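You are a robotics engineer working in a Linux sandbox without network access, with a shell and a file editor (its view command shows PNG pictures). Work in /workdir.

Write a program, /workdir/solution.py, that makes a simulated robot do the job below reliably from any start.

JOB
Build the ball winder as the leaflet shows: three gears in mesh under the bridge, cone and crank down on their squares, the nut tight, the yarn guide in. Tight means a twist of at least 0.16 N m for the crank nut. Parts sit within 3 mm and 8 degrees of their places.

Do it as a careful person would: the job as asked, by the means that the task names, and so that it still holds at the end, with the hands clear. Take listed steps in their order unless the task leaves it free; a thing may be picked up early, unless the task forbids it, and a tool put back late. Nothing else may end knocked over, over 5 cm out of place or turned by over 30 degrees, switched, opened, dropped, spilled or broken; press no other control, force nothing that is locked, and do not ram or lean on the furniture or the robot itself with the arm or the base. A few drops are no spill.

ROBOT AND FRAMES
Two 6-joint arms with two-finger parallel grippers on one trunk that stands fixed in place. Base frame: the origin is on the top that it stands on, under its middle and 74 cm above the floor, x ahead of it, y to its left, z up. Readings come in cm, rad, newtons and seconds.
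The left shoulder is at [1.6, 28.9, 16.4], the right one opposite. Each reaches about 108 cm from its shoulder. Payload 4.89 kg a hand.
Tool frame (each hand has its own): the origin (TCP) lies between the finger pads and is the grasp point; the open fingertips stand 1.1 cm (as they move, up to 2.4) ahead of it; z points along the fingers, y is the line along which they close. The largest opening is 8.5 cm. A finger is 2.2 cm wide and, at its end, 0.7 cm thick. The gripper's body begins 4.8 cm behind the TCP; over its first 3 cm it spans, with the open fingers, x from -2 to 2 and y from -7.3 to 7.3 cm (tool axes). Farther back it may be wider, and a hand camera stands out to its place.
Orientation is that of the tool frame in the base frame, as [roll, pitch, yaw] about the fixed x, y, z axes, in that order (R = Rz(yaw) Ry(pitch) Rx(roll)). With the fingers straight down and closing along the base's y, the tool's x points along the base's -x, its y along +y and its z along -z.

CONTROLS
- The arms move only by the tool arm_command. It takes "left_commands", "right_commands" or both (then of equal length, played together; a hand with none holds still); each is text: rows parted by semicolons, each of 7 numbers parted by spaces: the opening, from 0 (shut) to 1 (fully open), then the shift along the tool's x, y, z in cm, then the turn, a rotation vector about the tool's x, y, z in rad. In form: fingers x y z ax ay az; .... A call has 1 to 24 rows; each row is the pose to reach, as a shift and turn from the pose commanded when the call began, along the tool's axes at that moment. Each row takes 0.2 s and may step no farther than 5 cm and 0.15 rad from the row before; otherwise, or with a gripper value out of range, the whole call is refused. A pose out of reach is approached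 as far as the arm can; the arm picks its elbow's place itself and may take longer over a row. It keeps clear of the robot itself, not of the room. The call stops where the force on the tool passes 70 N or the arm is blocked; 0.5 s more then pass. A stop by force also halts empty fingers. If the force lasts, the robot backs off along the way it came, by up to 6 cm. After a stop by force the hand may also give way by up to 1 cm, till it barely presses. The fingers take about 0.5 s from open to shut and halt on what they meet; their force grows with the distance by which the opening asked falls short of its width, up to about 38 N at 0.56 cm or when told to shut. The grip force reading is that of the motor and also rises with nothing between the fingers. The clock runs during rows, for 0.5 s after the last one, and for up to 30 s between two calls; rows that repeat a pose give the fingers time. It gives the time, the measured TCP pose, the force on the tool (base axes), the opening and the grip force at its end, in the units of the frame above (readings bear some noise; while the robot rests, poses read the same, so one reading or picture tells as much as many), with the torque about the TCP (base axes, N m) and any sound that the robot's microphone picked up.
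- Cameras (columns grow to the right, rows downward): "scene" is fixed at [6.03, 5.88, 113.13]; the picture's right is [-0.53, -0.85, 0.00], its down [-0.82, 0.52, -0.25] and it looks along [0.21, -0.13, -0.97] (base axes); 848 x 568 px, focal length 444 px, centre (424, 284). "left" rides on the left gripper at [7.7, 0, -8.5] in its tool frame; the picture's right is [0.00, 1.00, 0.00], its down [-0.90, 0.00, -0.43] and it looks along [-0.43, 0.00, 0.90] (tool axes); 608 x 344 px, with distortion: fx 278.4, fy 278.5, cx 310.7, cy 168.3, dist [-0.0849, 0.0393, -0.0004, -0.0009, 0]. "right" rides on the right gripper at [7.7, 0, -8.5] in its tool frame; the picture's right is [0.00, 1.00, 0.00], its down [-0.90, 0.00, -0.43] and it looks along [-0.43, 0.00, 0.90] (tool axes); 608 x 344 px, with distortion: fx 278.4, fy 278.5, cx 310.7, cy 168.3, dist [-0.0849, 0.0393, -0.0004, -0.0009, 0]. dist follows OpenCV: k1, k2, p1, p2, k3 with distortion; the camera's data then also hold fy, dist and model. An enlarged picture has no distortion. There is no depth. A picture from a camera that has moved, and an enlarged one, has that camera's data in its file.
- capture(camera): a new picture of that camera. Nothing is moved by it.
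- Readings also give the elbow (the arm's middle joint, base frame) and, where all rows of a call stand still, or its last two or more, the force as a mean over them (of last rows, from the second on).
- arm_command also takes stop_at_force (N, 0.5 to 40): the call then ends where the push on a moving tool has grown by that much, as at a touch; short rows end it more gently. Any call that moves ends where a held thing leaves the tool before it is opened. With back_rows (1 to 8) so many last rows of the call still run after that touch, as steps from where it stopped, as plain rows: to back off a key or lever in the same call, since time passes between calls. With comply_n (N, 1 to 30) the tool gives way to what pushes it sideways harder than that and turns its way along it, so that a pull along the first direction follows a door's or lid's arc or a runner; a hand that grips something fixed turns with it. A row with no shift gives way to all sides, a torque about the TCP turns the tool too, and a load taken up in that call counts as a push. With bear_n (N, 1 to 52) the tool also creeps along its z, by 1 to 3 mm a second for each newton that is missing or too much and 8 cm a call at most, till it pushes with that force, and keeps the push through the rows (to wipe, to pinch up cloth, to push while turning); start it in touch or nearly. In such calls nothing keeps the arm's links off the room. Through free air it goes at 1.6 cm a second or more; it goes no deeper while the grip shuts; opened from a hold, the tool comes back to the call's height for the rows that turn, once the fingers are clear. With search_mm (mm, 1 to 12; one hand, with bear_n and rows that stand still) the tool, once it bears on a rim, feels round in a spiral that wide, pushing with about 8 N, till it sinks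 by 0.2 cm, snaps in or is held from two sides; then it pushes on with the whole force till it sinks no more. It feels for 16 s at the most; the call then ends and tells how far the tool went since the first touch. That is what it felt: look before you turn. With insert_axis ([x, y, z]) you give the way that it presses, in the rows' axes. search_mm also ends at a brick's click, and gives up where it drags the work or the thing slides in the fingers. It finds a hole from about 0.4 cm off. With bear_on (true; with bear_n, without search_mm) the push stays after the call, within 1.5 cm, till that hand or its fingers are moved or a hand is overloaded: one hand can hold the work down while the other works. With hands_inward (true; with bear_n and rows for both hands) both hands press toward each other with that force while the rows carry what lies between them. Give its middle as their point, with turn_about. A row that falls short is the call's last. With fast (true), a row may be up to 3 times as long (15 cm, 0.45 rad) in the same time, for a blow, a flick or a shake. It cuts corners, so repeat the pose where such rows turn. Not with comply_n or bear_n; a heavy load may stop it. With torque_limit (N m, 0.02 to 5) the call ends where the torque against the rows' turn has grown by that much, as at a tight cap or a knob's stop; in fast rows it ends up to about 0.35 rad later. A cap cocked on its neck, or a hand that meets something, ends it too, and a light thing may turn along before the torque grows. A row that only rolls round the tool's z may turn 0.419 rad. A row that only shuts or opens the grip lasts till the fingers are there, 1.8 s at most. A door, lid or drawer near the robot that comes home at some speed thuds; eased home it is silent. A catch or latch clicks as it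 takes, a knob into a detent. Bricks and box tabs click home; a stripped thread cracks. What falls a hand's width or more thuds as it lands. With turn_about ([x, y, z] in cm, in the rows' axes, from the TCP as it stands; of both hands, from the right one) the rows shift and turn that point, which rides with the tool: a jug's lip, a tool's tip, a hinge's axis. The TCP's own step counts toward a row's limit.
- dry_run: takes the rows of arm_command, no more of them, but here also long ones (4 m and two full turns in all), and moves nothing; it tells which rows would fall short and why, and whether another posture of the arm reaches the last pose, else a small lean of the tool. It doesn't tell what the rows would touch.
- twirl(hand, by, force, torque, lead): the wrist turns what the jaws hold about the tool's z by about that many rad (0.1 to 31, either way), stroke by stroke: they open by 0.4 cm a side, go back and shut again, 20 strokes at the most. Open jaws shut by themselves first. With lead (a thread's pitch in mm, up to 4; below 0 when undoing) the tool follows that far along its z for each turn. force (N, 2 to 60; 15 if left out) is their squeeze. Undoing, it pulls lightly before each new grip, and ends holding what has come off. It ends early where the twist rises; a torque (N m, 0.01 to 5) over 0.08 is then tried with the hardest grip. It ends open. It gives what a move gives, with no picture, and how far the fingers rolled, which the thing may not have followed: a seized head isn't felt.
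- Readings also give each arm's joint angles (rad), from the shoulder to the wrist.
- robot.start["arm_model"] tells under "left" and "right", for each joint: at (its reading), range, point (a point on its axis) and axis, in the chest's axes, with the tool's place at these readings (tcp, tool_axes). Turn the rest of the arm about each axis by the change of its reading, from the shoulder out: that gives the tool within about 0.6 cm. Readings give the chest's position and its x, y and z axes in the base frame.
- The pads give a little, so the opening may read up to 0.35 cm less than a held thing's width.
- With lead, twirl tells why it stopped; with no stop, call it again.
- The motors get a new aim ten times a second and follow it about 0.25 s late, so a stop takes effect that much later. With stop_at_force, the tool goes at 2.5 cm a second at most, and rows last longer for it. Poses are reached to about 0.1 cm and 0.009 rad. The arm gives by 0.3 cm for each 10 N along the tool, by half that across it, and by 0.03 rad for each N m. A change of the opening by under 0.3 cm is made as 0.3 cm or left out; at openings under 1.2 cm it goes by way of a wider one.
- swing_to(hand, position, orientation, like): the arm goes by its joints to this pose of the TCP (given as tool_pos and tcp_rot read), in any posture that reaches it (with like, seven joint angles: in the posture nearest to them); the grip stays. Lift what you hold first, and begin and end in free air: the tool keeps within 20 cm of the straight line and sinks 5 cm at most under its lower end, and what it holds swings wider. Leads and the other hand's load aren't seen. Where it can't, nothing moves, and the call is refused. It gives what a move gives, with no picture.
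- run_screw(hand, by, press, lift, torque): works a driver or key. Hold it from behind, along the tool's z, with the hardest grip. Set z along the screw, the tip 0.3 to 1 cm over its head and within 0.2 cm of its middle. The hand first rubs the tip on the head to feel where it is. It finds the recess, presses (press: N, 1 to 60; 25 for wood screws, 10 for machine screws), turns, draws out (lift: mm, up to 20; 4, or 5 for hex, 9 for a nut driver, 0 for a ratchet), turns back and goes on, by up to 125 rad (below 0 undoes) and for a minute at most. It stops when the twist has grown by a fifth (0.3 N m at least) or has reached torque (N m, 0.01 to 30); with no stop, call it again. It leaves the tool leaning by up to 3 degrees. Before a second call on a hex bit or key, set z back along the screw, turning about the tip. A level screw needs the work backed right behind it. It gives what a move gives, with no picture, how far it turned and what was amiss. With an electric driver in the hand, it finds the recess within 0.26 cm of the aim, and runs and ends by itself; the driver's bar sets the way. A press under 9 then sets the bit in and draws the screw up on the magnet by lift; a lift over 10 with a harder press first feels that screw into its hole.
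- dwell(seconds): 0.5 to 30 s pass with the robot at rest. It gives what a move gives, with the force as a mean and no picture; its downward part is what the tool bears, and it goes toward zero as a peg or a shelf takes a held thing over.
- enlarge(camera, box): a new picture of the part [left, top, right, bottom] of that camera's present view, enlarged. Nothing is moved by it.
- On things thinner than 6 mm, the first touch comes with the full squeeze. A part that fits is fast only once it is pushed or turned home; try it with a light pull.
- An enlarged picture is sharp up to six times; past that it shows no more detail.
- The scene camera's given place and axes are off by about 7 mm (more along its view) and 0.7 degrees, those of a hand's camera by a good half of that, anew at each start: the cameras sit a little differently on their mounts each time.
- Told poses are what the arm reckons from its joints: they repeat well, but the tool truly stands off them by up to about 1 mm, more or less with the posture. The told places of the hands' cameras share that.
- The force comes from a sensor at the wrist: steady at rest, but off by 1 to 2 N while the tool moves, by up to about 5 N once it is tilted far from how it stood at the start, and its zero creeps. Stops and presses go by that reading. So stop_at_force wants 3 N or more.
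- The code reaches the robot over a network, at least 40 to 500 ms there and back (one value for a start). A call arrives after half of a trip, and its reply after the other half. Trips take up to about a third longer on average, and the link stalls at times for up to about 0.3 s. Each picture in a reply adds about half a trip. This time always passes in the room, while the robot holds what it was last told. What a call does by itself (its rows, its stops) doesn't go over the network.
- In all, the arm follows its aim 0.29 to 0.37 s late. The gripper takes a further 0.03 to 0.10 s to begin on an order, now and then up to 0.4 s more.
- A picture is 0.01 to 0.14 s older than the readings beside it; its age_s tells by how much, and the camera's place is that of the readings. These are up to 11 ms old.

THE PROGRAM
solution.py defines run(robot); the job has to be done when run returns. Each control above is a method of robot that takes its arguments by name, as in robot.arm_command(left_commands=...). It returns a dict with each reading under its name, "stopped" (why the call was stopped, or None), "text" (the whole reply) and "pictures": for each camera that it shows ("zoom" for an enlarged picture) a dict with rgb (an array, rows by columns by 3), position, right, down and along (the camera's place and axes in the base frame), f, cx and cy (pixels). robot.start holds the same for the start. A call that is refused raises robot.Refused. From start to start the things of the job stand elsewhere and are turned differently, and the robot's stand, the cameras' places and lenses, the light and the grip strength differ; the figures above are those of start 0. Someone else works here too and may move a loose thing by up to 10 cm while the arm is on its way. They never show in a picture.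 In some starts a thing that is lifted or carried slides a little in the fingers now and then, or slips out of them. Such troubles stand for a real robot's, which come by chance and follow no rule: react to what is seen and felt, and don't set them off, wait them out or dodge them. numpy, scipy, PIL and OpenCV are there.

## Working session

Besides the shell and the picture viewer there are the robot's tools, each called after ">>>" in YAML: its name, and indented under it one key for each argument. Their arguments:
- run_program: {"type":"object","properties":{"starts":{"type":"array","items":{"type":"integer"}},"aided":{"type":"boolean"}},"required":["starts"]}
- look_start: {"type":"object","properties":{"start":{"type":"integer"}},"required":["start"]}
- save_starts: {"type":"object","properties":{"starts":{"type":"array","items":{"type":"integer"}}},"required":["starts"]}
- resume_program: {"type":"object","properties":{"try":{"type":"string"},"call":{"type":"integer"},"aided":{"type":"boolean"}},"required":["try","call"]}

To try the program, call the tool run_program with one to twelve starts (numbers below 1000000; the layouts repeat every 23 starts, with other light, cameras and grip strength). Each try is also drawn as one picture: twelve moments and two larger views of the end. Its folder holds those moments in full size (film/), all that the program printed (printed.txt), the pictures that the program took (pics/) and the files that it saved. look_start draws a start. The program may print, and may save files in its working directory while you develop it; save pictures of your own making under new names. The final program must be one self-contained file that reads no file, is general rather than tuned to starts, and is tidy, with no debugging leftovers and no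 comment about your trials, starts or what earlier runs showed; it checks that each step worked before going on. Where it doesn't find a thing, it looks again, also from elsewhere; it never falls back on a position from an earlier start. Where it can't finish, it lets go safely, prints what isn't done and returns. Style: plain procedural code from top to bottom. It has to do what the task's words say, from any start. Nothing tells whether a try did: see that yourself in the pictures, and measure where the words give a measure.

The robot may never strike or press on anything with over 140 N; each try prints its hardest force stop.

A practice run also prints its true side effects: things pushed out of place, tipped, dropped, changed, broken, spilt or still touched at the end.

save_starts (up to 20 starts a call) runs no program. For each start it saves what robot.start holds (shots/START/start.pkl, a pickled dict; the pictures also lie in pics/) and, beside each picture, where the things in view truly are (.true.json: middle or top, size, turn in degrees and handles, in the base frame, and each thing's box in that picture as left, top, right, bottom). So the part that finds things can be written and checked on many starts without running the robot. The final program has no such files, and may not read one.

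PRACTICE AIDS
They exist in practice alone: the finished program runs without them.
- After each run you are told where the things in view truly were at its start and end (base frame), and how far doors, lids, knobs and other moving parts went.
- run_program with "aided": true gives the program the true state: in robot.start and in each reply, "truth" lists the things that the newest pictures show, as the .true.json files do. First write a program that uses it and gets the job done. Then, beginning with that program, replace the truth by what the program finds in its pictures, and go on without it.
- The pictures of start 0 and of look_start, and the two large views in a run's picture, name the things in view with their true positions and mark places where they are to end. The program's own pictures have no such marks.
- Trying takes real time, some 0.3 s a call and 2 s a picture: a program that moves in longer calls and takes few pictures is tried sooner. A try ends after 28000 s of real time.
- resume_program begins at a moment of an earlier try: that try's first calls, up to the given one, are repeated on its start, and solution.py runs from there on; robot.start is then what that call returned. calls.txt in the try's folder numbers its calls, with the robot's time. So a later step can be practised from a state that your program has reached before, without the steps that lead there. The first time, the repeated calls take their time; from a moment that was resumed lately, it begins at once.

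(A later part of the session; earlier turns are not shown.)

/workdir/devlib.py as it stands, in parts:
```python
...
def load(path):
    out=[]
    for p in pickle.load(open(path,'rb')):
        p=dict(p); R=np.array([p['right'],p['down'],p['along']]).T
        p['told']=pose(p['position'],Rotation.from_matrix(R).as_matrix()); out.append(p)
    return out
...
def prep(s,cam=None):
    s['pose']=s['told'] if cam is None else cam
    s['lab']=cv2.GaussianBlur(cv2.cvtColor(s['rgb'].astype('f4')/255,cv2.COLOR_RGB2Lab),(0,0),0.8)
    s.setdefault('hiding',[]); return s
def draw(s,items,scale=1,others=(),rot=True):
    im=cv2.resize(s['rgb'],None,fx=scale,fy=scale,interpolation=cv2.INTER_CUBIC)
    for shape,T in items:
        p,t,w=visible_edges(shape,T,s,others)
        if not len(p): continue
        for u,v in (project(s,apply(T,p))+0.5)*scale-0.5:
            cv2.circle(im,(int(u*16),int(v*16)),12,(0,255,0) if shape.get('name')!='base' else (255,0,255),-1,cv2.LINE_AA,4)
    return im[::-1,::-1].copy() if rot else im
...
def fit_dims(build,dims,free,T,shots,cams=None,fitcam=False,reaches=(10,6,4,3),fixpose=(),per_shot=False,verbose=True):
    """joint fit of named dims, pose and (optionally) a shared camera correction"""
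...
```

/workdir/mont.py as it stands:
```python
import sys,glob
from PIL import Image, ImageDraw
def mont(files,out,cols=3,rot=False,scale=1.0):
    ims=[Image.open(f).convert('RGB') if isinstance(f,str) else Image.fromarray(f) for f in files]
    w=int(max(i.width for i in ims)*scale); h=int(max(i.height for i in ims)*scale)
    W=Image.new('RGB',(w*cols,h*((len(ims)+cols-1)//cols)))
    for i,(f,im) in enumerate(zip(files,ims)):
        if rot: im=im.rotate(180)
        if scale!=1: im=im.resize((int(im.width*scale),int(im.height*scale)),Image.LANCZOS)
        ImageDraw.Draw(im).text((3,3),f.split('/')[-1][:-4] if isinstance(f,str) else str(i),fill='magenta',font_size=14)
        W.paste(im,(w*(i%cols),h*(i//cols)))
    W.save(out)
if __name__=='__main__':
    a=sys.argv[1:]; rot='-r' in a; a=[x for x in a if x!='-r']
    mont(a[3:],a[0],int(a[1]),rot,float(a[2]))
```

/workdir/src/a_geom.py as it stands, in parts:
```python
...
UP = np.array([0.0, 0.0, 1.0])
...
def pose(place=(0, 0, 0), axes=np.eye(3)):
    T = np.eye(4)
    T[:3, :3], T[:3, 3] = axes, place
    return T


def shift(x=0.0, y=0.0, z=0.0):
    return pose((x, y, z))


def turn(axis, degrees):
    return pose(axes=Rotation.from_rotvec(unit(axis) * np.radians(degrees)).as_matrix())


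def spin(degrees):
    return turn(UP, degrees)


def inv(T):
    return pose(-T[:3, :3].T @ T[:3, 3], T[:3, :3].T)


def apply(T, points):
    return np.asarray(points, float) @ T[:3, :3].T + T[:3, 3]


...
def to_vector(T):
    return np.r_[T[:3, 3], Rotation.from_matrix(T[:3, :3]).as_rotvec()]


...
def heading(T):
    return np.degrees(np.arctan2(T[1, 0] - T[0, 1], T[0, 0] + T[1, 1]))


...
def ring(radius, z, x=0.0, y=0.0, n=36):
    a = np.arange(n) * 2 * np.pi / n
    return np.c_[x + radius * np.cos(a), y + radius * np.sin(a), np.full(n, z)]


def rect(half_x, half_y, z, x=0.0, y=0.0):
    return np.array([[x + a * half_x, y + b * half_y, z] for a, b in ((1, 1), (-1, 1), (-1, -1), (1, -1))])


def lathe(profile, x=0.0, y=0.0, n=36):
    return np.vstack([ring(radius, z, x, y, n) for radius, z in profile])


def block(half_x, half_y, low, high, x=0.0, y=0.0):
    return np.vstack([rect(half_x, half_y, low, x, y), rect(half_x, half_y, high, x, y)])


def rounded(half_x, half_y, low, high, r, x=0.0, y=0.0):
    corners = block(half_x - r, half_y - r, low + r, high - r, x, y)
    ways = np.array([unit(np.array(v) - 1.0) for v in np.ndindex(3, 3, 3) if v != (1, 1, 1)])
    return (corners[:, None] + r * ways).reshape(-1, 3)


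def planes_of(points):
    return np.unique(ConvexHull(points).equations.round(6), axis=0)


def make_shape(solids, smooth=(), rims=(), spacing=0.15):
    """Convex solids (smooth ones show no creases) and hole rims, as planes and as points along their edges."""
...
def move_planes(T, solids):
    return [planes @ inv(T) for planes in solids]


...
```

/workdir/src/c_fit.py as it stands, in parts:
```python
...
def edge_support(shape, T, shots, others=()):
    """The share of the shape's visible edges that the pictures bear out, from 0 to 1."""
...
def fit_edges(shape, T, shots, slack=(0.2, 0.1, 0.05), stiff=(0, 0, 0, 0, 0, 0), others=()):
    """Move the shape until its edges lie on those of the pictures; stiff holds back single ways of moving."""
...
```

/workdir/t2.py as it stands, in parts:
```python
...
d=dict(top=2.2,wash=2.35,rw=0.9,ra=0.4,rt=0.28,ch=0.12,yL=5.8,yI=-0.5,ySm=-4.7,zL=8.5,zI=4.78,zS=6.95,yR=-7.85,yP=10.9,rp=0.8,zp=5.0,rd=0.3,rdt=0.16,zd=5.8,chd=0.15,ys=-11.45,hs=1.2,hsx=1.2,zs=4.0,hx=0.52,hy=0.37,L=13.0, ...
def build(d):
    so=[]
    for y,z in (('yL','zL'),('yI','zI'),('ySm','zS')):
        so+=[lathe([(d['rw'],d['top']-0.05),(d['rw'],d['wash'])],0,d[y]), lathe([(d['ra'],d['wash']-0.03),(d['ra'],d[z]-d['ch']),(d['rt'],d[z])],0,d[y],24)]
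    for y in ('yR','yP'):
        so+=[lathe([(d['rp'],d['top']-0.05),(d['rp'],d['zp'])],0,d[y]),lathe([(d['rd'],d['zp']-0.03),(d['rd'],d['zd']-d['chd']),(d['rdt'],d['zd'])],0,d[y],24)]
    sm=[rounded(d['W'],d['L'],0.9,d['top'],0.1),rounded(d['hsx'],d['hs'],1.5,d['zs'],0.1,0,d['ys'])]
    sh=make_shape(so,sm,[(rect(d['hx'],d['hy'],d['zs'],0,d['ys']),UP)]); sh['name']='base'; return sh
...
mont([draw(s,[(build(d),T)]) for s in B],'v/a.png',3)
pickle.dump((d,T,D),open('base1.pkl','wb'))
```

View /workdir/v/a.png

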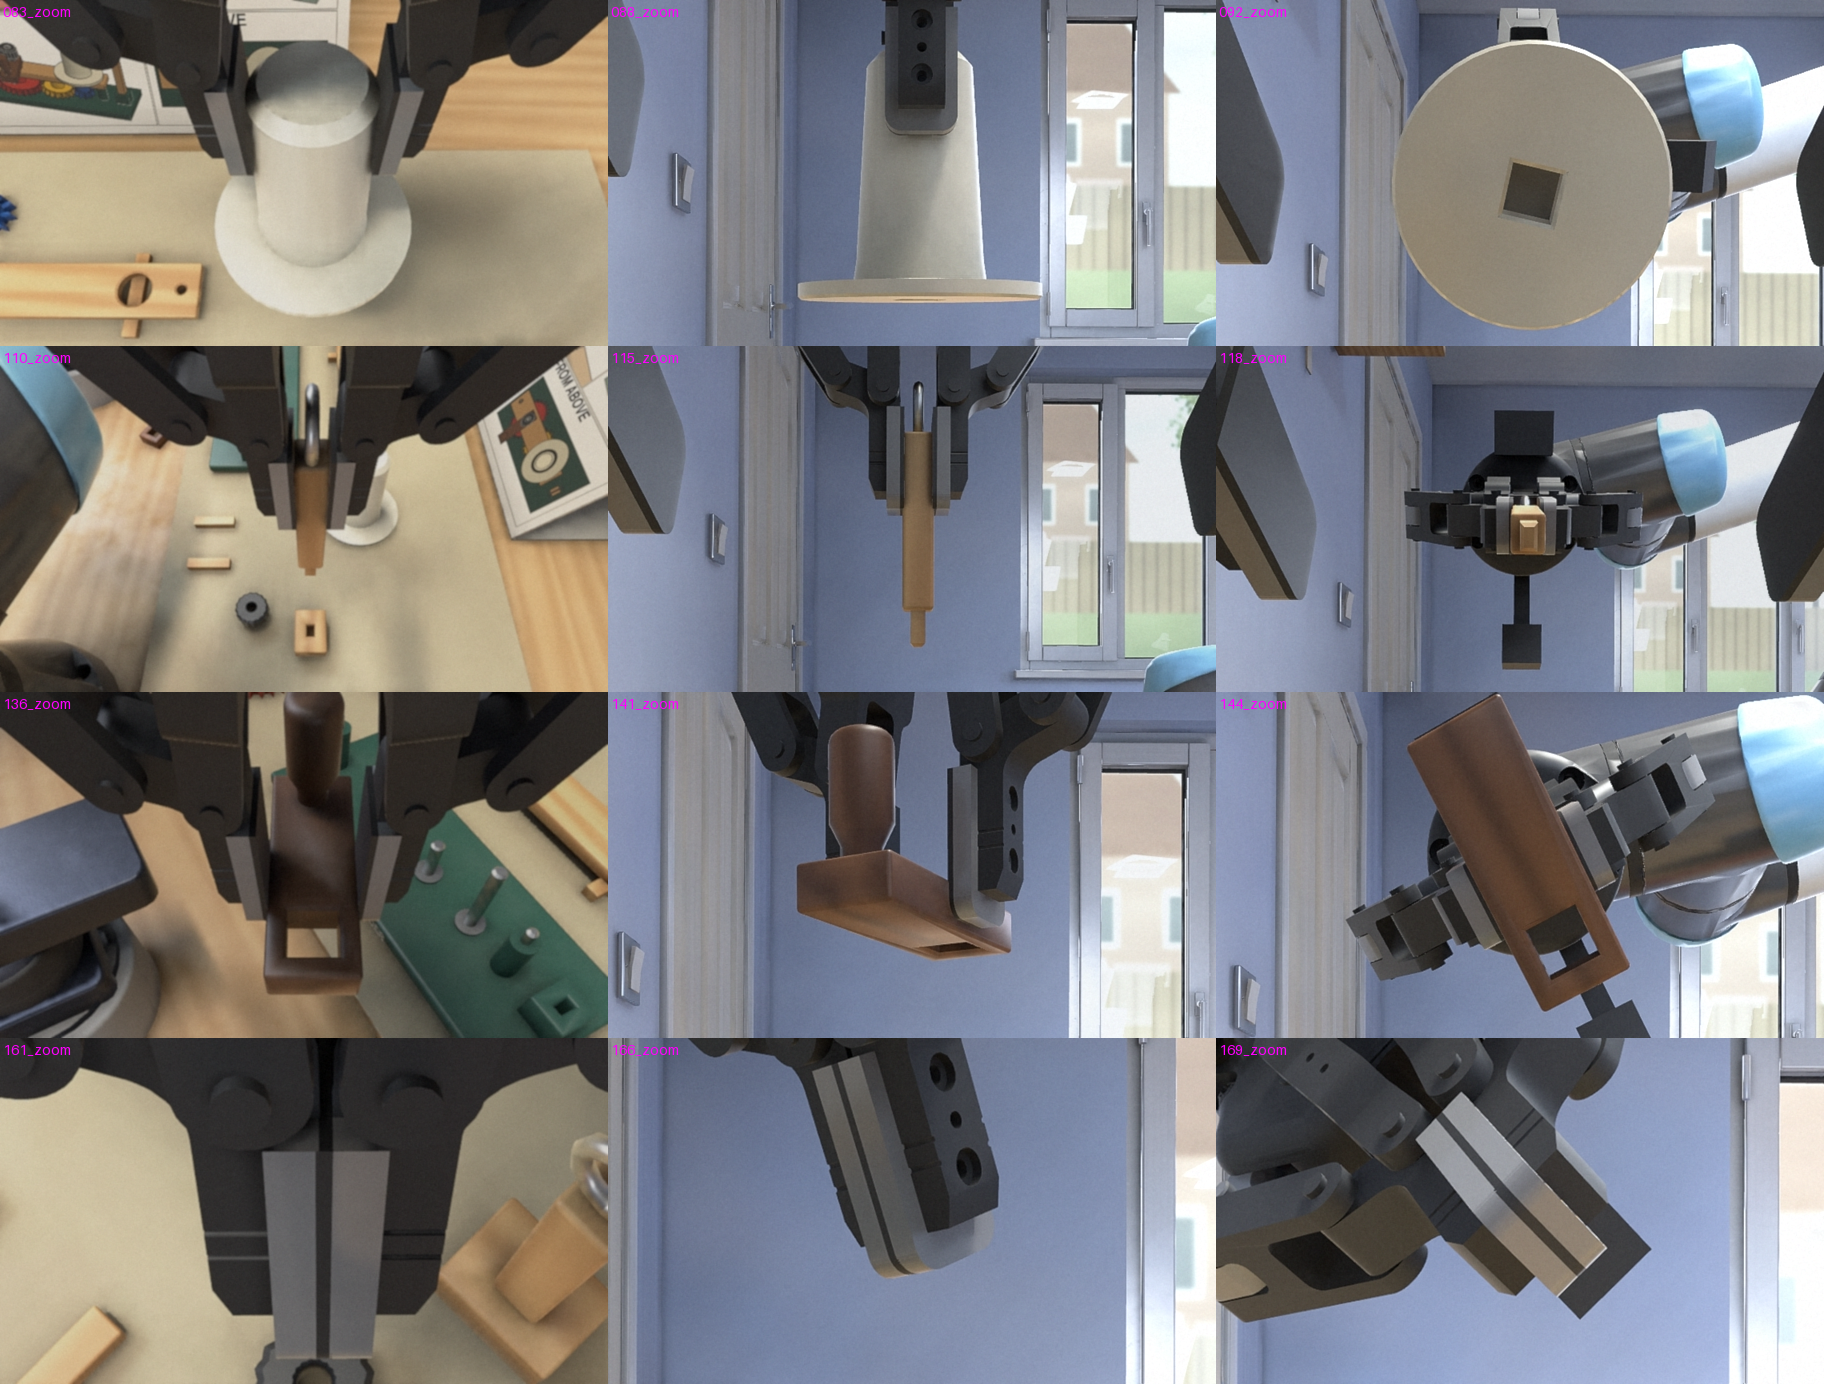

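View /workdir/v/b.png

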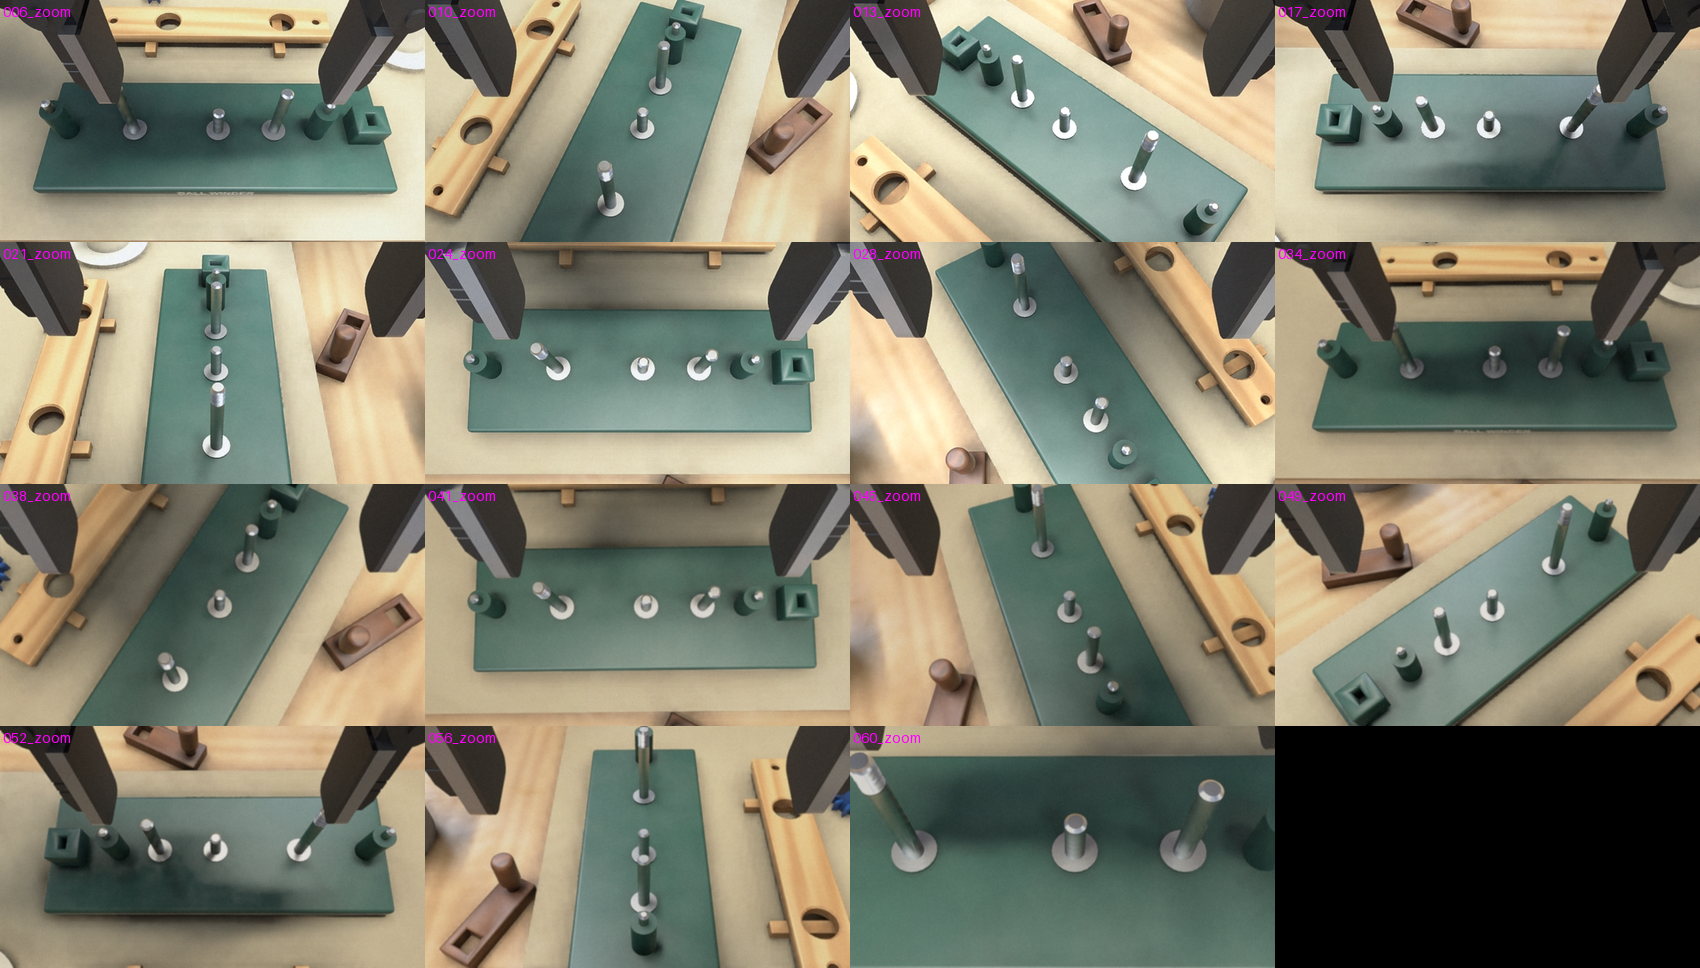

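```bash
cd /workdir; cat > t3.py <<'E'
from devlib import *
np.set_printoptions(suppress=True,linewidth=160)
src=open('t2.py').read(); exec(src[src.index('def build'):src.index('T=shift')])
S=[prep(s) for s in load('runs/007_start1/shots.pkl')]
d,T0,D0=pickle.load(open('base1.pkl','rb'))
for k in ('yL','yI','ySm','yR','yP','ys'): d[k]-=0.3
def fingers(T,w):
    tip=1.1+np.sqrt(5.75**2-(w/2-0.55)**2)-4.4
    return move_planes(T,[planes_of(np.vstack([rect(1.25,0.5,tip+0.1,0,s*(w/2+0.35)),rect(1.25,0.8,tip-0.6,0,s*(w/2+0.65)),rect(1.5,0.9,tip-4,0,s*(w/2+0.75))])) for s in(1,-1)])
for s in S: s['hiding']=fingers(pose(s['P'],s['R']),s['width'])
out={}
for h in ('left','right'):
    B=[s for s in S if s['tag']=='cal' and s['hand']==h]
    T=shift(22.7,-3,0)
    d1,T,D=fit_dims(build,d,[],T,B,fitcam=True,reaches=(20,16,12,8,6),verbose=False)
    d1,T,D=fit_dims(build,d1,['yL','yI','ySm','yR','yP','ys','W','top','wash','zI','zS','zp','zd','zs','rw'],T,B,cams=D,fitcam=True,reaches=(8,6,4,3))
    print(h,{k:round(float(v),3) for k,v in d1.items()}); print(to_vector(T).round(4),to_vector(D).round(4))
    d1,T,D=fit_dims(build,d1,['yL','yI','ySm','yR','yP','ys','W','top','wash','zI','zS','zp','zd','zs','rw'],T,B,cams=D,fitcam=True,per_shot=True,reaches=(3,3))
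    print(h,{k:round(float(v),3) for k,v in d1.items()}); print(to_vector(T).round(4),to_vector(D).round(4))
    for s in B: print(to_vector(s['own']).round(4),(inv(pose(s['P'],s['R']))@s['told'])[:3,3].round(3))
    out[h]=(d1,T,D)
mont([draw(s,[(build(d1),T)]) for s in B[:6]],'v/a.png',3)
sh=build(d1)
for s in S:
    if s['tag']=='step':
        s['pose']=s['told']@D; Tb=fit_edges(sh,T,[s],slack=(0.1,0.05,0.05),stiff=(0,0,1e4,1e5,1e5,0)); print(s['P'],s['position'],to_vector(Tb).round(4))
pickle.dump(out,open('cal1.pkl','wb'))
E
time python3 t3.py
```

```text
8 rms 0.564 sup 0.782
6 rms 0.458 sup 0.787
4 rms 0.37 sup 0.789
3 rms 0.321 sup 0.79
left {'top': 1.942, 'wash': 2.226, 'rw': 0.908, 'ra': 0.399, 'rt': 0.289, 'ch': 0.145, 'yL': 6.218, 'yI': -0.164, 'ySm': -4.444, 'zL': 8.5, 'zI': 4.618, 'zS': 6.848, 'yR': -7.635, 'yP': 11.329, 'rp': 0.8, 'zp': 4.832, 'rd': 0.301, 'rdt': 0.165, 'zd': 5.749, 'chd': 0.17, 'ys': -11.254, 'hs': 1.2, 'hsx': 1.195, 'zs': 3.782, 'hx': 0.503, 'hy': 0.313, 'L': 13.0, 'W': 4.787}
[22.6732 -2.9945  0.2886 -0.0009  0.0012 -0.0046] [ 0.5113  0.0426 -0.4034 -0.0045 -0.0096  0.0019]
3 rms 0.288 sup 0.797
3 rms 0.286 sup 0.804
left {'top': 1.926, 'wash': 2.234, 'rw': 0.907, 'ra': 0.399, 'rt': 0.289, 'ch': 0.145, 'yL': 6.202, 'yI': -0.175, 'ySm': -4.453, 'zL': 8.5, 'zI': 4.627, 'zS': 6.848, 'yR': -7.641, 'yP': 11.325, 'rp': 0.8, 'zp': 4.82, 'rd': 0.301, 'rdt': 0.165, 'zd': 5.737, 'chd': 0.17, 'ys': -11.252, 'hs': 1.2, 'hsx': 1.195, 'zs': 3.772, 'hx': 0.503, 'hy': 0.313, 'L': 13.0, 'W': 4.786}
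[22.6694 -2.982   0.2291 -0.002   0.0015 -0.0002] [ 0.4566  0.0468 -0.329  -0.0036 -0.0079 -0.0022]
[-0.0036 -0.0225 -0.0063 -0.      0.0004 -0.0008] [ 7.674 -0.029 -8.559]
[ 0.0063 -0.0091  0.0183 -0.     -0.0006 -0.    ] [ 7.661  0.025 -8.585]
[-0.0127 -0.0135 -0.0347  0.0004 -0.0001  0.0004] [ 7.66   0.008 -8.58 ]
[ 0.0159  0.0083  0.0075 -0.     -0.0001  0.0005] [ 7.706 -0.036 -8.543]
[-0.0031  0.0214  0.0143 -0.     -0.0001 -0.0002] [ 7.676 -0.015 -8.548]
[ 0.0099 -0.0012  0.0068 -0.0003  0.0002  0.0003] [ 7.748 -0.011 -8.517]
[-0.0126  0.0165 -0.0059 -0.0001  0.0002 -0.0001] [ 7.692 -0.004 -8.578]
8 rms 0.717 sup 0.674
6 rms 0.539 sup 0.701
4 rms 0.401 sup 0.703
3 rms 0.339 sup 0.703
right {'top': 1.87, 'wash': 2.176, 'rw': 0.913, 'ra': 0.399, 'rt': 0.289, 'ch': 0.145, 'yL': 6.219, 'yI': -0.157, 'ySm': -4.434, 'zL': 8.5, 'zI': 4.562, 'zS': 6.79, 'yR': -7.63, 'yP': 11.342, 'rp': 0.8, 'zp': 4.754, 'rd': 0.301, 'rdt': 0.165, 'zd': 5.681, 'chd': 0.17, 'ys': -11.223, 'hs': 1.2, 'hsx': 1.195, 'zs': 3.754, 'hx': 0.503, 'hy': 0.313, 'L': 13.0, 'W': 4.788}
[22.634  -3.011   0.184  -0.0003  0.0016  0.0003] [ 0.099  -0.1046 -0.3196  0.0016  0.0125  0.0025]
3 rms 0.317 sup 0.711
3 rms 0.314 sup 0.716
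right {'top': 1.822, 'wash': 2.131, 'rw': 0.913, 'ra': 0.399, 'rt': 0.289, 'ch': 0.145, 'yL': 6.229, 'yI': -0.15, 'ySm': -4.426, 'zL': 8.5, 'zI': 4.522, 'zS': 6.753, 'yR': -7.621, 'yP': 11.335, 'rp': 0.8, 'zp': 4.717, 'rd': 0.301, 'rdt': 0.165, 'zd': 5.647, 'chd': 0.17, 'ys': -11.218, 'hs': 1.2, 'hsx': 1.195, 'zs': 3.716, 'hx': 0.503, 'hy': 0.313, 'L': 13.0, 'W': 4.791}
[22.6321 -3.0209  0.2818  0.0001  0.0018 -0.0006] [ 0.1133 -0.0682 -0.373   0.0023  0.012   0.0034]
[-0.0007 -0.0185 -0.0002 -0.0003 -0.0005  0.0009] [ 7.71   0.005 -8.44 ]
[ 0.0194 -0.0018 -0.0026  0.0002 -0.0001  0.0005] [ 7.707 -0.058 -8.459]
[-0.0079 -0.0026  0.0156  0.0006 -0.0002 -0.    ] [ 7.751  0.019 -8.452]
[-0.0083  0.0016 -0.0056 -0.0002  0.0005 -0.0005] [ 7.696  0.063 -8.435]
[ 0.012   0.0106 -0.006  -0.     -0.0001 -0.0004] [ 7.636  0.038 -8.445]
[-0.0017  0.0045  0.0024 -0.      0.0004 -0.    ] [ 7.633  0.027 -8.438]
[-0.0129  0.0063 -0.0037 -0.0002  0.     -0.0005] [ 7.687  0.075 -8.428]
[21.79 -2.91 12.55] [14.06 -2.97 21.02] [22.6236 -3.0176  0.2818  0.0001  0.0018 -0.0013]
[21.79 -2.91 12.55] [14.06 -2.97 21.02] [22.6238 -3.0178  0.2818  0.0001  0.0018 -0.0012]
[21.79 -2.91 12.55] [14.06 -2.97 21.02] [22.6232 -3.0177  0.2818  0.0001  0.0018 -0.0012]
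[21.79 -2.91 12.55] [14.06 -2.97 21.02] [22.6219 -3.0181  0.2818  0.0001  0.0018 -0.0013]
[21.79 -2.91 12.54] [14.06 -2.97 21.02] [22.6227 -3.018   0.2818  0.0001  0.0018 -0.0014]
[21.79 -2.91 12.54] [14.06 -2.97 21.02] [22.6229 -3.018   0.2818  0.0001  0.0018 -0.0014]
real	0m21.766s
user	0m36.641s
sys	0m1.755s
```

```bash
cd /workdir; cat >> devlib.py <<'E'
np.set_printoptions(suppress=True,linewidth=160)
def fingers(T,w):
    tip=1.1+np.sqrt(5.75**2-(w/2-0.55)**2)-4.4
    return move_planes(T,[planes_of(np.vstack([rect(1.25,0.45,tip+0.1,0,s*(w/2+0.4)),rect(1.25,0.75,tip-0.6,0,s*(w/2+0.7)),rect(1.3,0.9,tip-4,0,s*(w/2+0.85))])) for s in(1,-1)])
def rd(d): return {k:round(float(v),3) for k,v in d.items()}
E
cat > t4.py <<'E'
from devlib import *
cal=pickle.load(open('cal1.pkl','rb'))
S=[prep(s) for s in load('runs/005_start1/shots.pkl')+load('runs/007_start1/shots.pkl')]
for s in S:
    s['told']=s['told']@cal[s['hand']][2]; s['pose']=s['told']; s['hiding']=fingers(pose(s['P'],s['R']),s['width'])
    if 'other' in s: s['hiding']+=fingers(pose(*s['other'][:2]),s['other'][2])
def tooth(d,root,tip):
    side=[(root-0.06,d['tw']),(root+d['tm'],d['tw2']),(tip,d['tt'])]
    P=[(x,s*y,z) for x,y in side for s in(1,-1) for z in (d['roof'],d['h']-d['roof'])]
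    P+=[(x,s*d['tr'],z) for x in (root-0.06,tip-d['tb']) for s in (1,-1) for z in (0,d['h'])]
    return np.array(P)
def gear(d):
    n=int(d['n']); so=[lathe([(d['root'],0),(d['root'],d['h'])],n=48)]+[apply(spin(360*k/n),tooth(d,d['root'],d['tip'])) for k in range(n)]
    so.append(lathe([(d['rh'],d['h']-0.05),(d['rh'],d['zh']-d['ch']),(d['rh']-d['ch'],d['zh'])]))
    top=d['zh']
    if 'sq' in d:
        top=d['top']; so.append(np.vstack([rect(d['sq'],d['sq'],d['zh']-0.05),rect(d['sq'],d['sq'],top-d['cs']),rect(d['sq']-d['cw'],d['sq']-d['cw'],top)]))
    return make_shape(so,rims=[(ring(d['bore'],top),UP)],spacing=0.12)
g=dict(tw=0.17,tm=0.25,tw2=0.16,tt=0.05,roof=0.12,tr=0.05,tb=0.03,h=1.0,rh=1.0,ch=0.1,bore=0.43)
G={'large':(dict(g,n=24,root=3.25,tip=3.85,zh=3.6,sq=0.65,cs=0.12,cw=0.1,top=4.8),shift(23.3,23.1,0.95)@spin(-158)),
'idler':(dict(g,n=18,root=2.35,tip=2.95,zh=2.4),shift(34.2,34.5,0.95)@spin(-52)),
'small':(dict(g,n=10,root=1.15,tip=1.75,zh=3.6,sq=0.65,cs=0.12,cw=0.1,top=4.8),shift(40.3,3.4,0.9)@spin(-161))}
ims=[]
for k,(d,T) in G.items():
    B=[s for s in S if s['tag']==k]
    T=fit_edges(gear(d),T,B,slack=(0.2,0.15,0.1))
    d,T,_=fit_dims(gear,d,[x for x in d if x in('root','tip','zh','rh','h','sq','bore')],T,B,reaches=(10,7,5),verbose=False,per_shot=True)
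    d,T,_=fit_dims(gear,d,[x for x in d if x not in('n','top','tm')],T,B,reaches=(5,4,3),per_shot=True)
    print(k,rd(d),to_vector(T).round(3),heading(T))
    ims+=[draw(s,[(gear(d),T)],1.5) for s in B]
mont(ims,'v/a.png',2)
E
time python3 t4.py
```

```text
5 rms 0.54 sup 0.692
4 rms 0.432 sup 0.729
3 rms 0.352 sup 0.723
large {'tw': 0.24, 'tm': 0.25, 'tw2': 0.214, 'tt': 0.074, 'roof': 0.162, 'tr': 0.078, 'tb': 0.002, 'h': 1.0, 'rh': 1.1, 'ch': 0.101, 'bore': 0.414, 'n': 24.0, 'root': 3.242, 'tip': 3.855, 'zh': 3.596, 'sq': 0.701, 'cs': 0.154, 'cw': 0.118, 'top': 4.8} [23.26  23.135  1.125 -0.001  0.    -2.759] -158.09961870132517
5 rms 0.684 sup 0.649
4 rms 0.453 sup 0.675
3 rms 0.376 sup 0.677
idler {'tw': 0.241, 'tm': 0.25, 'tw2': 0.221, 'tt': 0.07, 'roof': 0.156, 'tr': 0.074, 'tb': 0.004, 'h': 0.989, 'rh': 1.11, 'ch': 0.102, 'bore': 0.426, 'n': 18.0, 'root': 2.352, 'tip': 2.979, 'zh': 2.398} [34.173 34.504  1.033 -0.     0.001 -0.906] -51.90927215410706
5 rms 0.708 sup 0.438
4 rms 0.557 sup 0.451
3 rms 0.422 sup 0.463
small {'tw': 0.192, 'tm': 0.25, 'tw2': 0.215, 'tt': 0.03, 'roof': 0.142, 'tr': 0.066, 'tb': 0.005, 'h': 0.938, 'rh': 1.006, 'ch': 0.095, 'bore': 0.419, 'n': 10.0, 'root': 1.156, 'tip': 1.778, 'zh': 3.687, 'sq': 0.707, 'cs': 0.162, 'cw': 0.119, 'top': 4.8} [40.259  3.405  0.96   0.001 -0.001 -2.809] -160.96608668840656
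real	0m10.367s
user	0m16.162s
sys	0m0.640s
```

View /workdir/v/a.png

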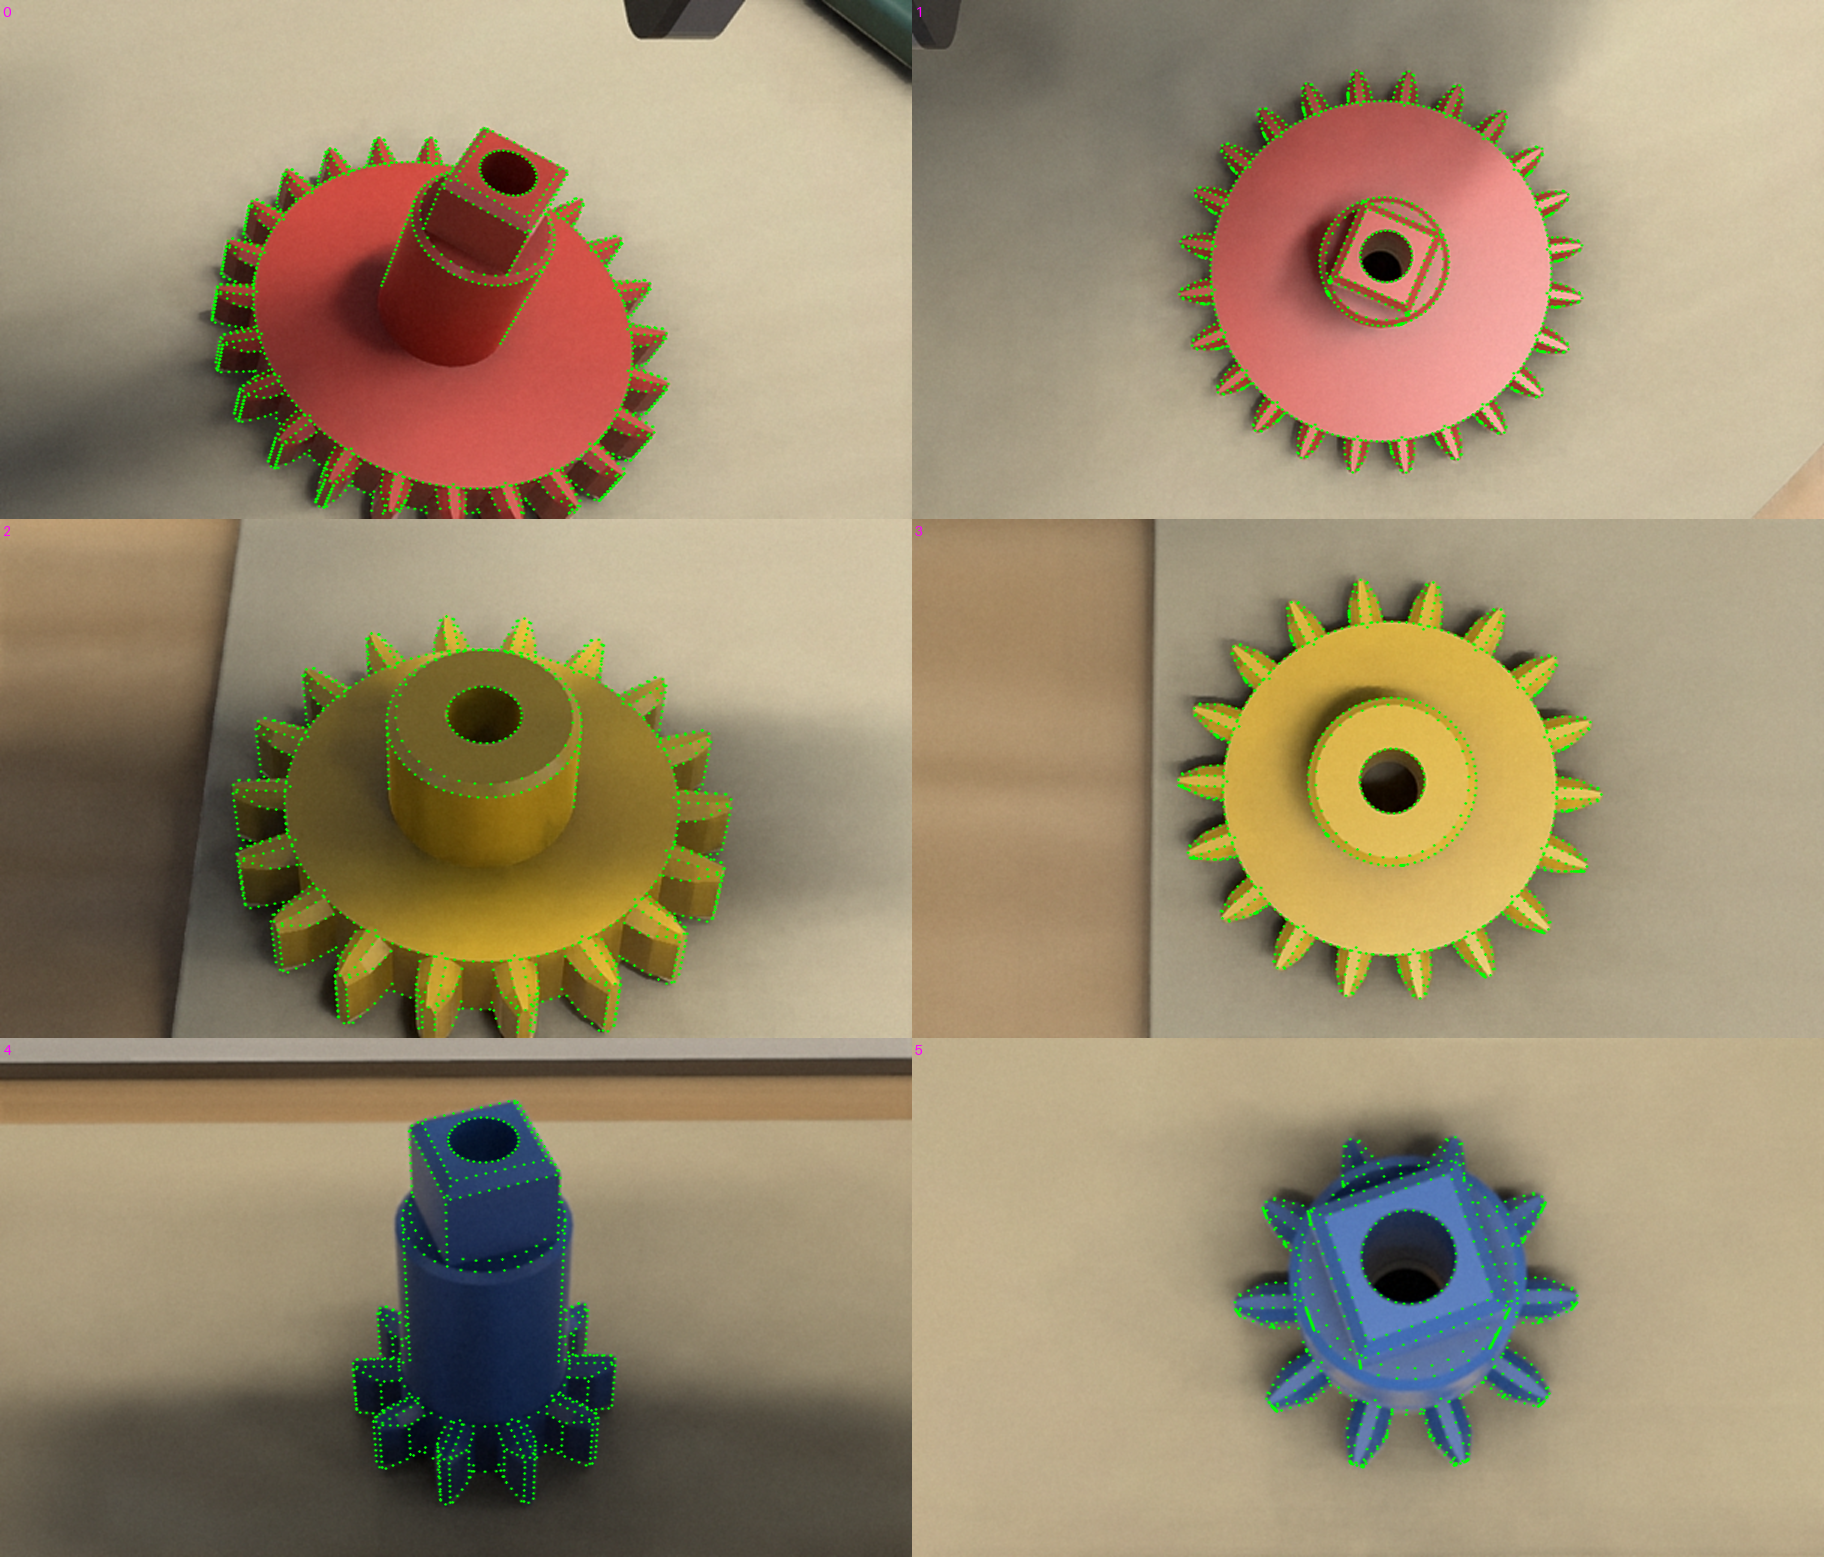

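```bash
cd /workdir; cat > t5.py <<'E'
from devlib import *
cal=pickle.load(open('cal1.pkl','rb'))
S=[prep(s) for s in load('runs/005_start1/shots.pkl')+load('runs/007_start1/shots.pkl')]
for s in S:
    s['told']=s['told']@cal[s['hand']][2]; s['pose']=s['told']; s['hiding']=fingers(pose(s['P'],s['R']),s['width'])
    if 'other' in s: s['hiding']+=fingers(pose(*s['other'][:2]),s['other'][2])
def bridge(d):
    rims=[]
    for y,r in ((d['yR'],d['rs']),(d['yP'],d['rs']),(d['yS'],d['rb']),(d['yL'],d['rb'])):
        rims+=[(ring(r+d['ch'],d['h'],0,y),UP),(ring(r,d['h']-d['ch'],0,y),UP)]
    sh=make_shape([],[rounded(d['W'],d['L'],0,d['h'],d['r'])],[(p+[0,0,0],n) for p,n in rims[::2]],spacing=0.2); return sh
def cone(d):
    return make_shape([lathe([(d['R'],0),(d['R'],d['h'])],n=48),lathe([(d['r0'],d['h']-0.02),(d['r1'],d['z1']),(d['r2'],8.0)],n=48)],rims=[(rect(d['sq'],d['sq'],0),-UP)],spacing=0.2)
def crank(d):
    return make_shape([],[rounded(d['L'],d['W'],0,d['h'],d['r'],d['xc']),lathe([(d['k0'],d['h']-0.02),(d['k'],d['z1']),(d['k'],d['z2']),(d['k2'],d['z3']),(d['k3'],4.4)],d['xk'],0,24)],[(rect(d['sq'],d['sq'],d['h']),UP),(rect(d['sb'],d['sb'],0),-UP)],spacing=0.15)
def nut(d):
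    a=np.arange(16)*np.pi/8
    return make_shape([lathe([(d['r']-d['c'],d['z0']),(d['r'],d['z0']+d['c']),(d['r'],1.9-d['c']),(d['r']-d['c'],1.9)],n=16),lathe([(d['rb'],0),(d['rb'],d['z0']+0.02)],n=24)],rims=[(ring(d['rh'],1.9,n=16),UP)],spacing=0.1)
def guide(d):
    beads=[]
    for k in range(12):
        a=np.radians([30*k,30*k+30]); b=np.arange(8)*np.pi/4
        beads.append(np.array([((d['R']+d['w']*np.cos(t))*np.cos(u),d['w']*np.sin(t),d['zc']+(d['R']+d['w']*np.cos(t))*np.sin(u)) for u in a for t in b]))
    return make_shape([],[rounded(d['a'],d['b'],d['z0'],d['z1'],0.08),np.vstack([rect(d['ta']-d['c'],d['tb']-d['c'],0),block(d['ta'],d['tb'],d['c'],d['z0']+0.02)])]+beads,spacing=0.15)
ims=[]
def go(build,d,groups,free,first,reach=(10,7,5)):
    Ts=[T for T,B in groups]
    for rep in range(2):
      for i,(T,B) in enumerate(groups):
        if rep==0: Ts[i]=fit_edges(build(d),T,B,slack=(0.25,0.15,0.1))
        d1,Ts[i],_=fit_dims(build,d,free[i],Ts[i],B,reaches=reach if rep==0 else (4,3),verbose=False,per_shot=len(B)>1)
        d=d1
        if rep: print(build.__name__,i,rd(d),to_vector(Ts[i]).round(3),round(heading(Ts[i]),1),round(edge_support(build(d),Ts[i],B),2))
    for T,(_,B) in zip(Ts,groups): ims.extend(draw(s,[(build(d),T)]) for s in B[:2])
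tag=lambda t,h=None:[s for s in S if s['tag']==t and h in(None,s['hand'])]
B=tag('bridge')+[tag('cal','right')[i] for i in (1,3,4)]
go(bridge,dict(W=1.9,L=10.65,h=0.9,r=0.1,yR=-9.48,yP=9.48,yS=-6.29,yL=4.37,rs=0.33,rb=1.18,ch=0.12),[(shift(34.2,-2.97,1.75),B)],[['W','L','yR','yP','yS','yL','rs','rb']],0)
def held(s,world,P0): # pose of the held part in the picture s
    H=pose(*s['other'][:2]) if 'other' in s else pose(s['P'],s['R'])
    return H@inv(P0)@world
def dn(yaw): return (spin(yaw)@turn((0,1,0),180))[:3,:3]
W=shift(33.6,-21.2,0.9)@spin(-78); P0=pose([33.64,-21.23,8.32],dn(0)); o=tag('cone_other')
go(cone,dict(R=4.0,h=0.4,r0=2.1,r1=1.75,z1=7.6,r2=1.4,sq=0.85),[(held(o[0],W,P0),[o[0]]),(held(o[1],W,P0),[o[1]]),(W,tag('cone')),(held(tag('cone_hand')[0],W,P0),tag('cone_hand'))],[['h','r0','r1','z1','r2'],['sq'],[],[]],0)
W=shift(11.8,-7.8,0)@spin(62)@shift(-2.4); P0=pose([11.57,-8.24,2.71],dn(62)); o=tag('crank_other')
go(crank,dict(L=3.7,W=1.3,h=1.2,r=0.1,xc=2.4,k0=0.55,k=0.75,z1=2.0,z2=3.9,k2=0.6,z3=4.25,k3=0.3,xk=5.2,sq=0.8,sb=0.85),[(W,tag('crank')),(held(o[0],W,P0),[o[0]]),(held(o[1],W,P0),[o[1]]),(held(tag('crank_hand')[0],W,P0),tag('crank_hand'))],[['xk','xc','sq'],['k0','k','z1','z2','k2','z3','k3','h'],['sb'],[]],0)
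W=shift(28.7,-34,1.3)@spin(-90); P0=pose([28.74,-34.01,9.02],dn(90)); o=tag('guide_other')
go(guide,dict(a=0.8,b=0.6,z0=1.4,z1=8.4,ta=0.48,tb=0.29,c=0.1,R=0.87,w=0.18,zc=9.35),[(held(o[0],W,P0),[o[0]]),(held(o[1],W,P0),[o[1]]),(W,tag('guide')),(held(tag('guide_hand')[0],W,P0),tag('guide_hand'))],[['z0','z1','tb','w'],['ta','a'],['R'],[]],0)
W=shift(23.7,-32,0.9)@spin(77)
go(nut,dict(r=1.4,c=0.1,z0=0.5,rb=0.9,rh=0.5),[(W,tag('nut')+tag('guide')[:1])],[['r','rh','c']],0)
mont(ims,'v/a.png',3)
E
time python3 t5.py
```

```text
bridge 0 {'W': 1.861, 'L': 10.644, 'h': 0.9, 'r': 0.1, 'yR': -9.526, 'yP': 9.381, 'yS': -6.327, 'yL': 4.261, 'rs': 0.269, 'rb': 1.096, 'ch': 0.12} [34.193 -2.946  1.782  0.003 -0.024  0.   ] 0.0 0.6
cone 0 {'R': 4.0, 'h': 0.3, 'r0': 2.145, 'r1': 1.689, 'z1': 7.263, 'r2': 0.888, 'sq': 0.717} [31.982 -7.791 22.937 -0.105 -0.067 -1.27 ] -72.9 0.65
cone 1 {'R': 4.0, 'h': 0.3, 'r0': 2.145, 'r1': 1.689, 'z1': 7.263, 'r2': 0.888, 'sq': 0.719} [31.926 -0.99  27.564  1.027  0.814 -1.172] -77.6 0.87
cone 2 {'R': 4.0, 'h': 0.3, 'r0': 2.145, 'r1': 1.689, 'z1': 7.263, 'r2': 0.888, 'sq': 0.719} [ 33.493 -21.206   1.455   0.017  -0.022  -1.347] -77.2 0.44
cone 3 {'R': 4.0, 'h': 0.3, 'r0': 2.145, 'r1': 1.689, 'z1': 7.263, 'r2': 0.888, 'sq': 0.719} [ 33.338 -21.25   14.647   0.003  -0.01   -1.361] -78.0 0.44
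crank 0 {'L': 3.7, 'W': 1.3, 'h': 1.218, 'r': 0.1, 'xc': 2.334, 'k0': 0.339, 'k': 0.807, 'z1': 2.177, 'z2': 4.176, 'k2': 0.698, 'z3': 4.333, 'k3': 0.553, 'xk': 5.035, 'sq': 0.778, 'sb': 0.708} [10.638 -9.845  0.095 -0.007  0.001  1.079] 61.8 0.56
crank 1 {'L': 3.7, 'W': 1.3, 'h': 1.204, 'r': 0.1, 'xc': 2.334, 'k0': 0.323, 'k': 0.821, 'z1': 2.212, 'z2': 4.192, 'k2': 0.726, 'z3': 4.36, 'k3': 0.667, 'xk': 5.035, 'sq': 0.778, 'sb': 0.708} [31.129 -9.622 27.427  0.013  0.013  1.084] 62.1 0.8
crank 2 {'L': 3.7, 'W': 1.3, 'h': 1.204, 'r': 0.1, 'xc': 2.334, 'k0': 0.323, 'k': 0.821, 'z1': 2.212, 'z2': 4.192, 'k2': 0.726, 'z3': 4.36, 'k3': 0.667, 'xk': 5.035, 'sq': 0.778, 'sb': 0.707} [31.144 -5.624 27.677  1.115 -0.73   0.888] 59.5 0.79
crank 3 {'L': 3.7, 'W': 1.3, 'h': 1.204, 'r': 0.1, 'xc': 2.334, 'k0': 0.323, 'k': 0.821, 'z1': 2.212, 'z2': 4.192, 'k2': 0.726, 'z3': 4.36, 'k3': 0.667, 'xk': 5.035, 'sq': 0.778, 'sb': 0.707} [10.613 -9.874 13.065  0.019  0.005  1.077] 61.7 0.59
guide 0 {'a': 0.691, 'b': 0.6, 'z0': 1.435, 'z1': 8.369, 'ta': 0.523, 'tb': 0.275, 'c': 0.1, 'R': 0.895, 'w': 0.189, 'zc': 9.35} [32.009 -8.341 22.427  0.016  0.026 -1.581] -90.6 0.81
guide 1 {'a': 0.69, 'b': 0.6, 'z0': 1.435, 'z1': 8.369, 'ta': 0.518, 'tb': 0.275, 'c': 0.1, 'R': 0.895, 'w': 0.189, 'zc': 9.35} [31.957 -0.646 27.497  0.945  0.943 -1.36 ] -90.2 0.81
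guide 2 {'a': 0.69, 'b': 0.6, 'z0': 1.435, 'z1': 8.369, 'ta': 0.518, 'tb': 0.275, 'c': 0.1, 'R': 0.903, 'w': 0.189, 'zc': 9.35} [ 28.699 -33.993   1.192   0.001  -0.001  -1.561] -89.5 0.44
guide 3 {'a': 0.69, 'b': 0.6, 'z0': 1.435, 'z1': 8.369, 'ta': 0.518, 'tb': 0.275, 'c': 0.1, 'R': 0.903, 'w': 0.189, 'zc': 9.35} [ 28.611 -33.801  14.112   0.001  -0.002  -1.596] -91.4 0.73
nut 0 {'r': 1.43, 'c': 0.005, 'z0': 0.5, 'rb': 0.9, 'rh': 0.528} [ 23.674 -31.894   0.601   0.014  -0.03    1.335] 76.5 0.52
real	0m6.994s
user	0m8.755s
sys	0m0.255s
```

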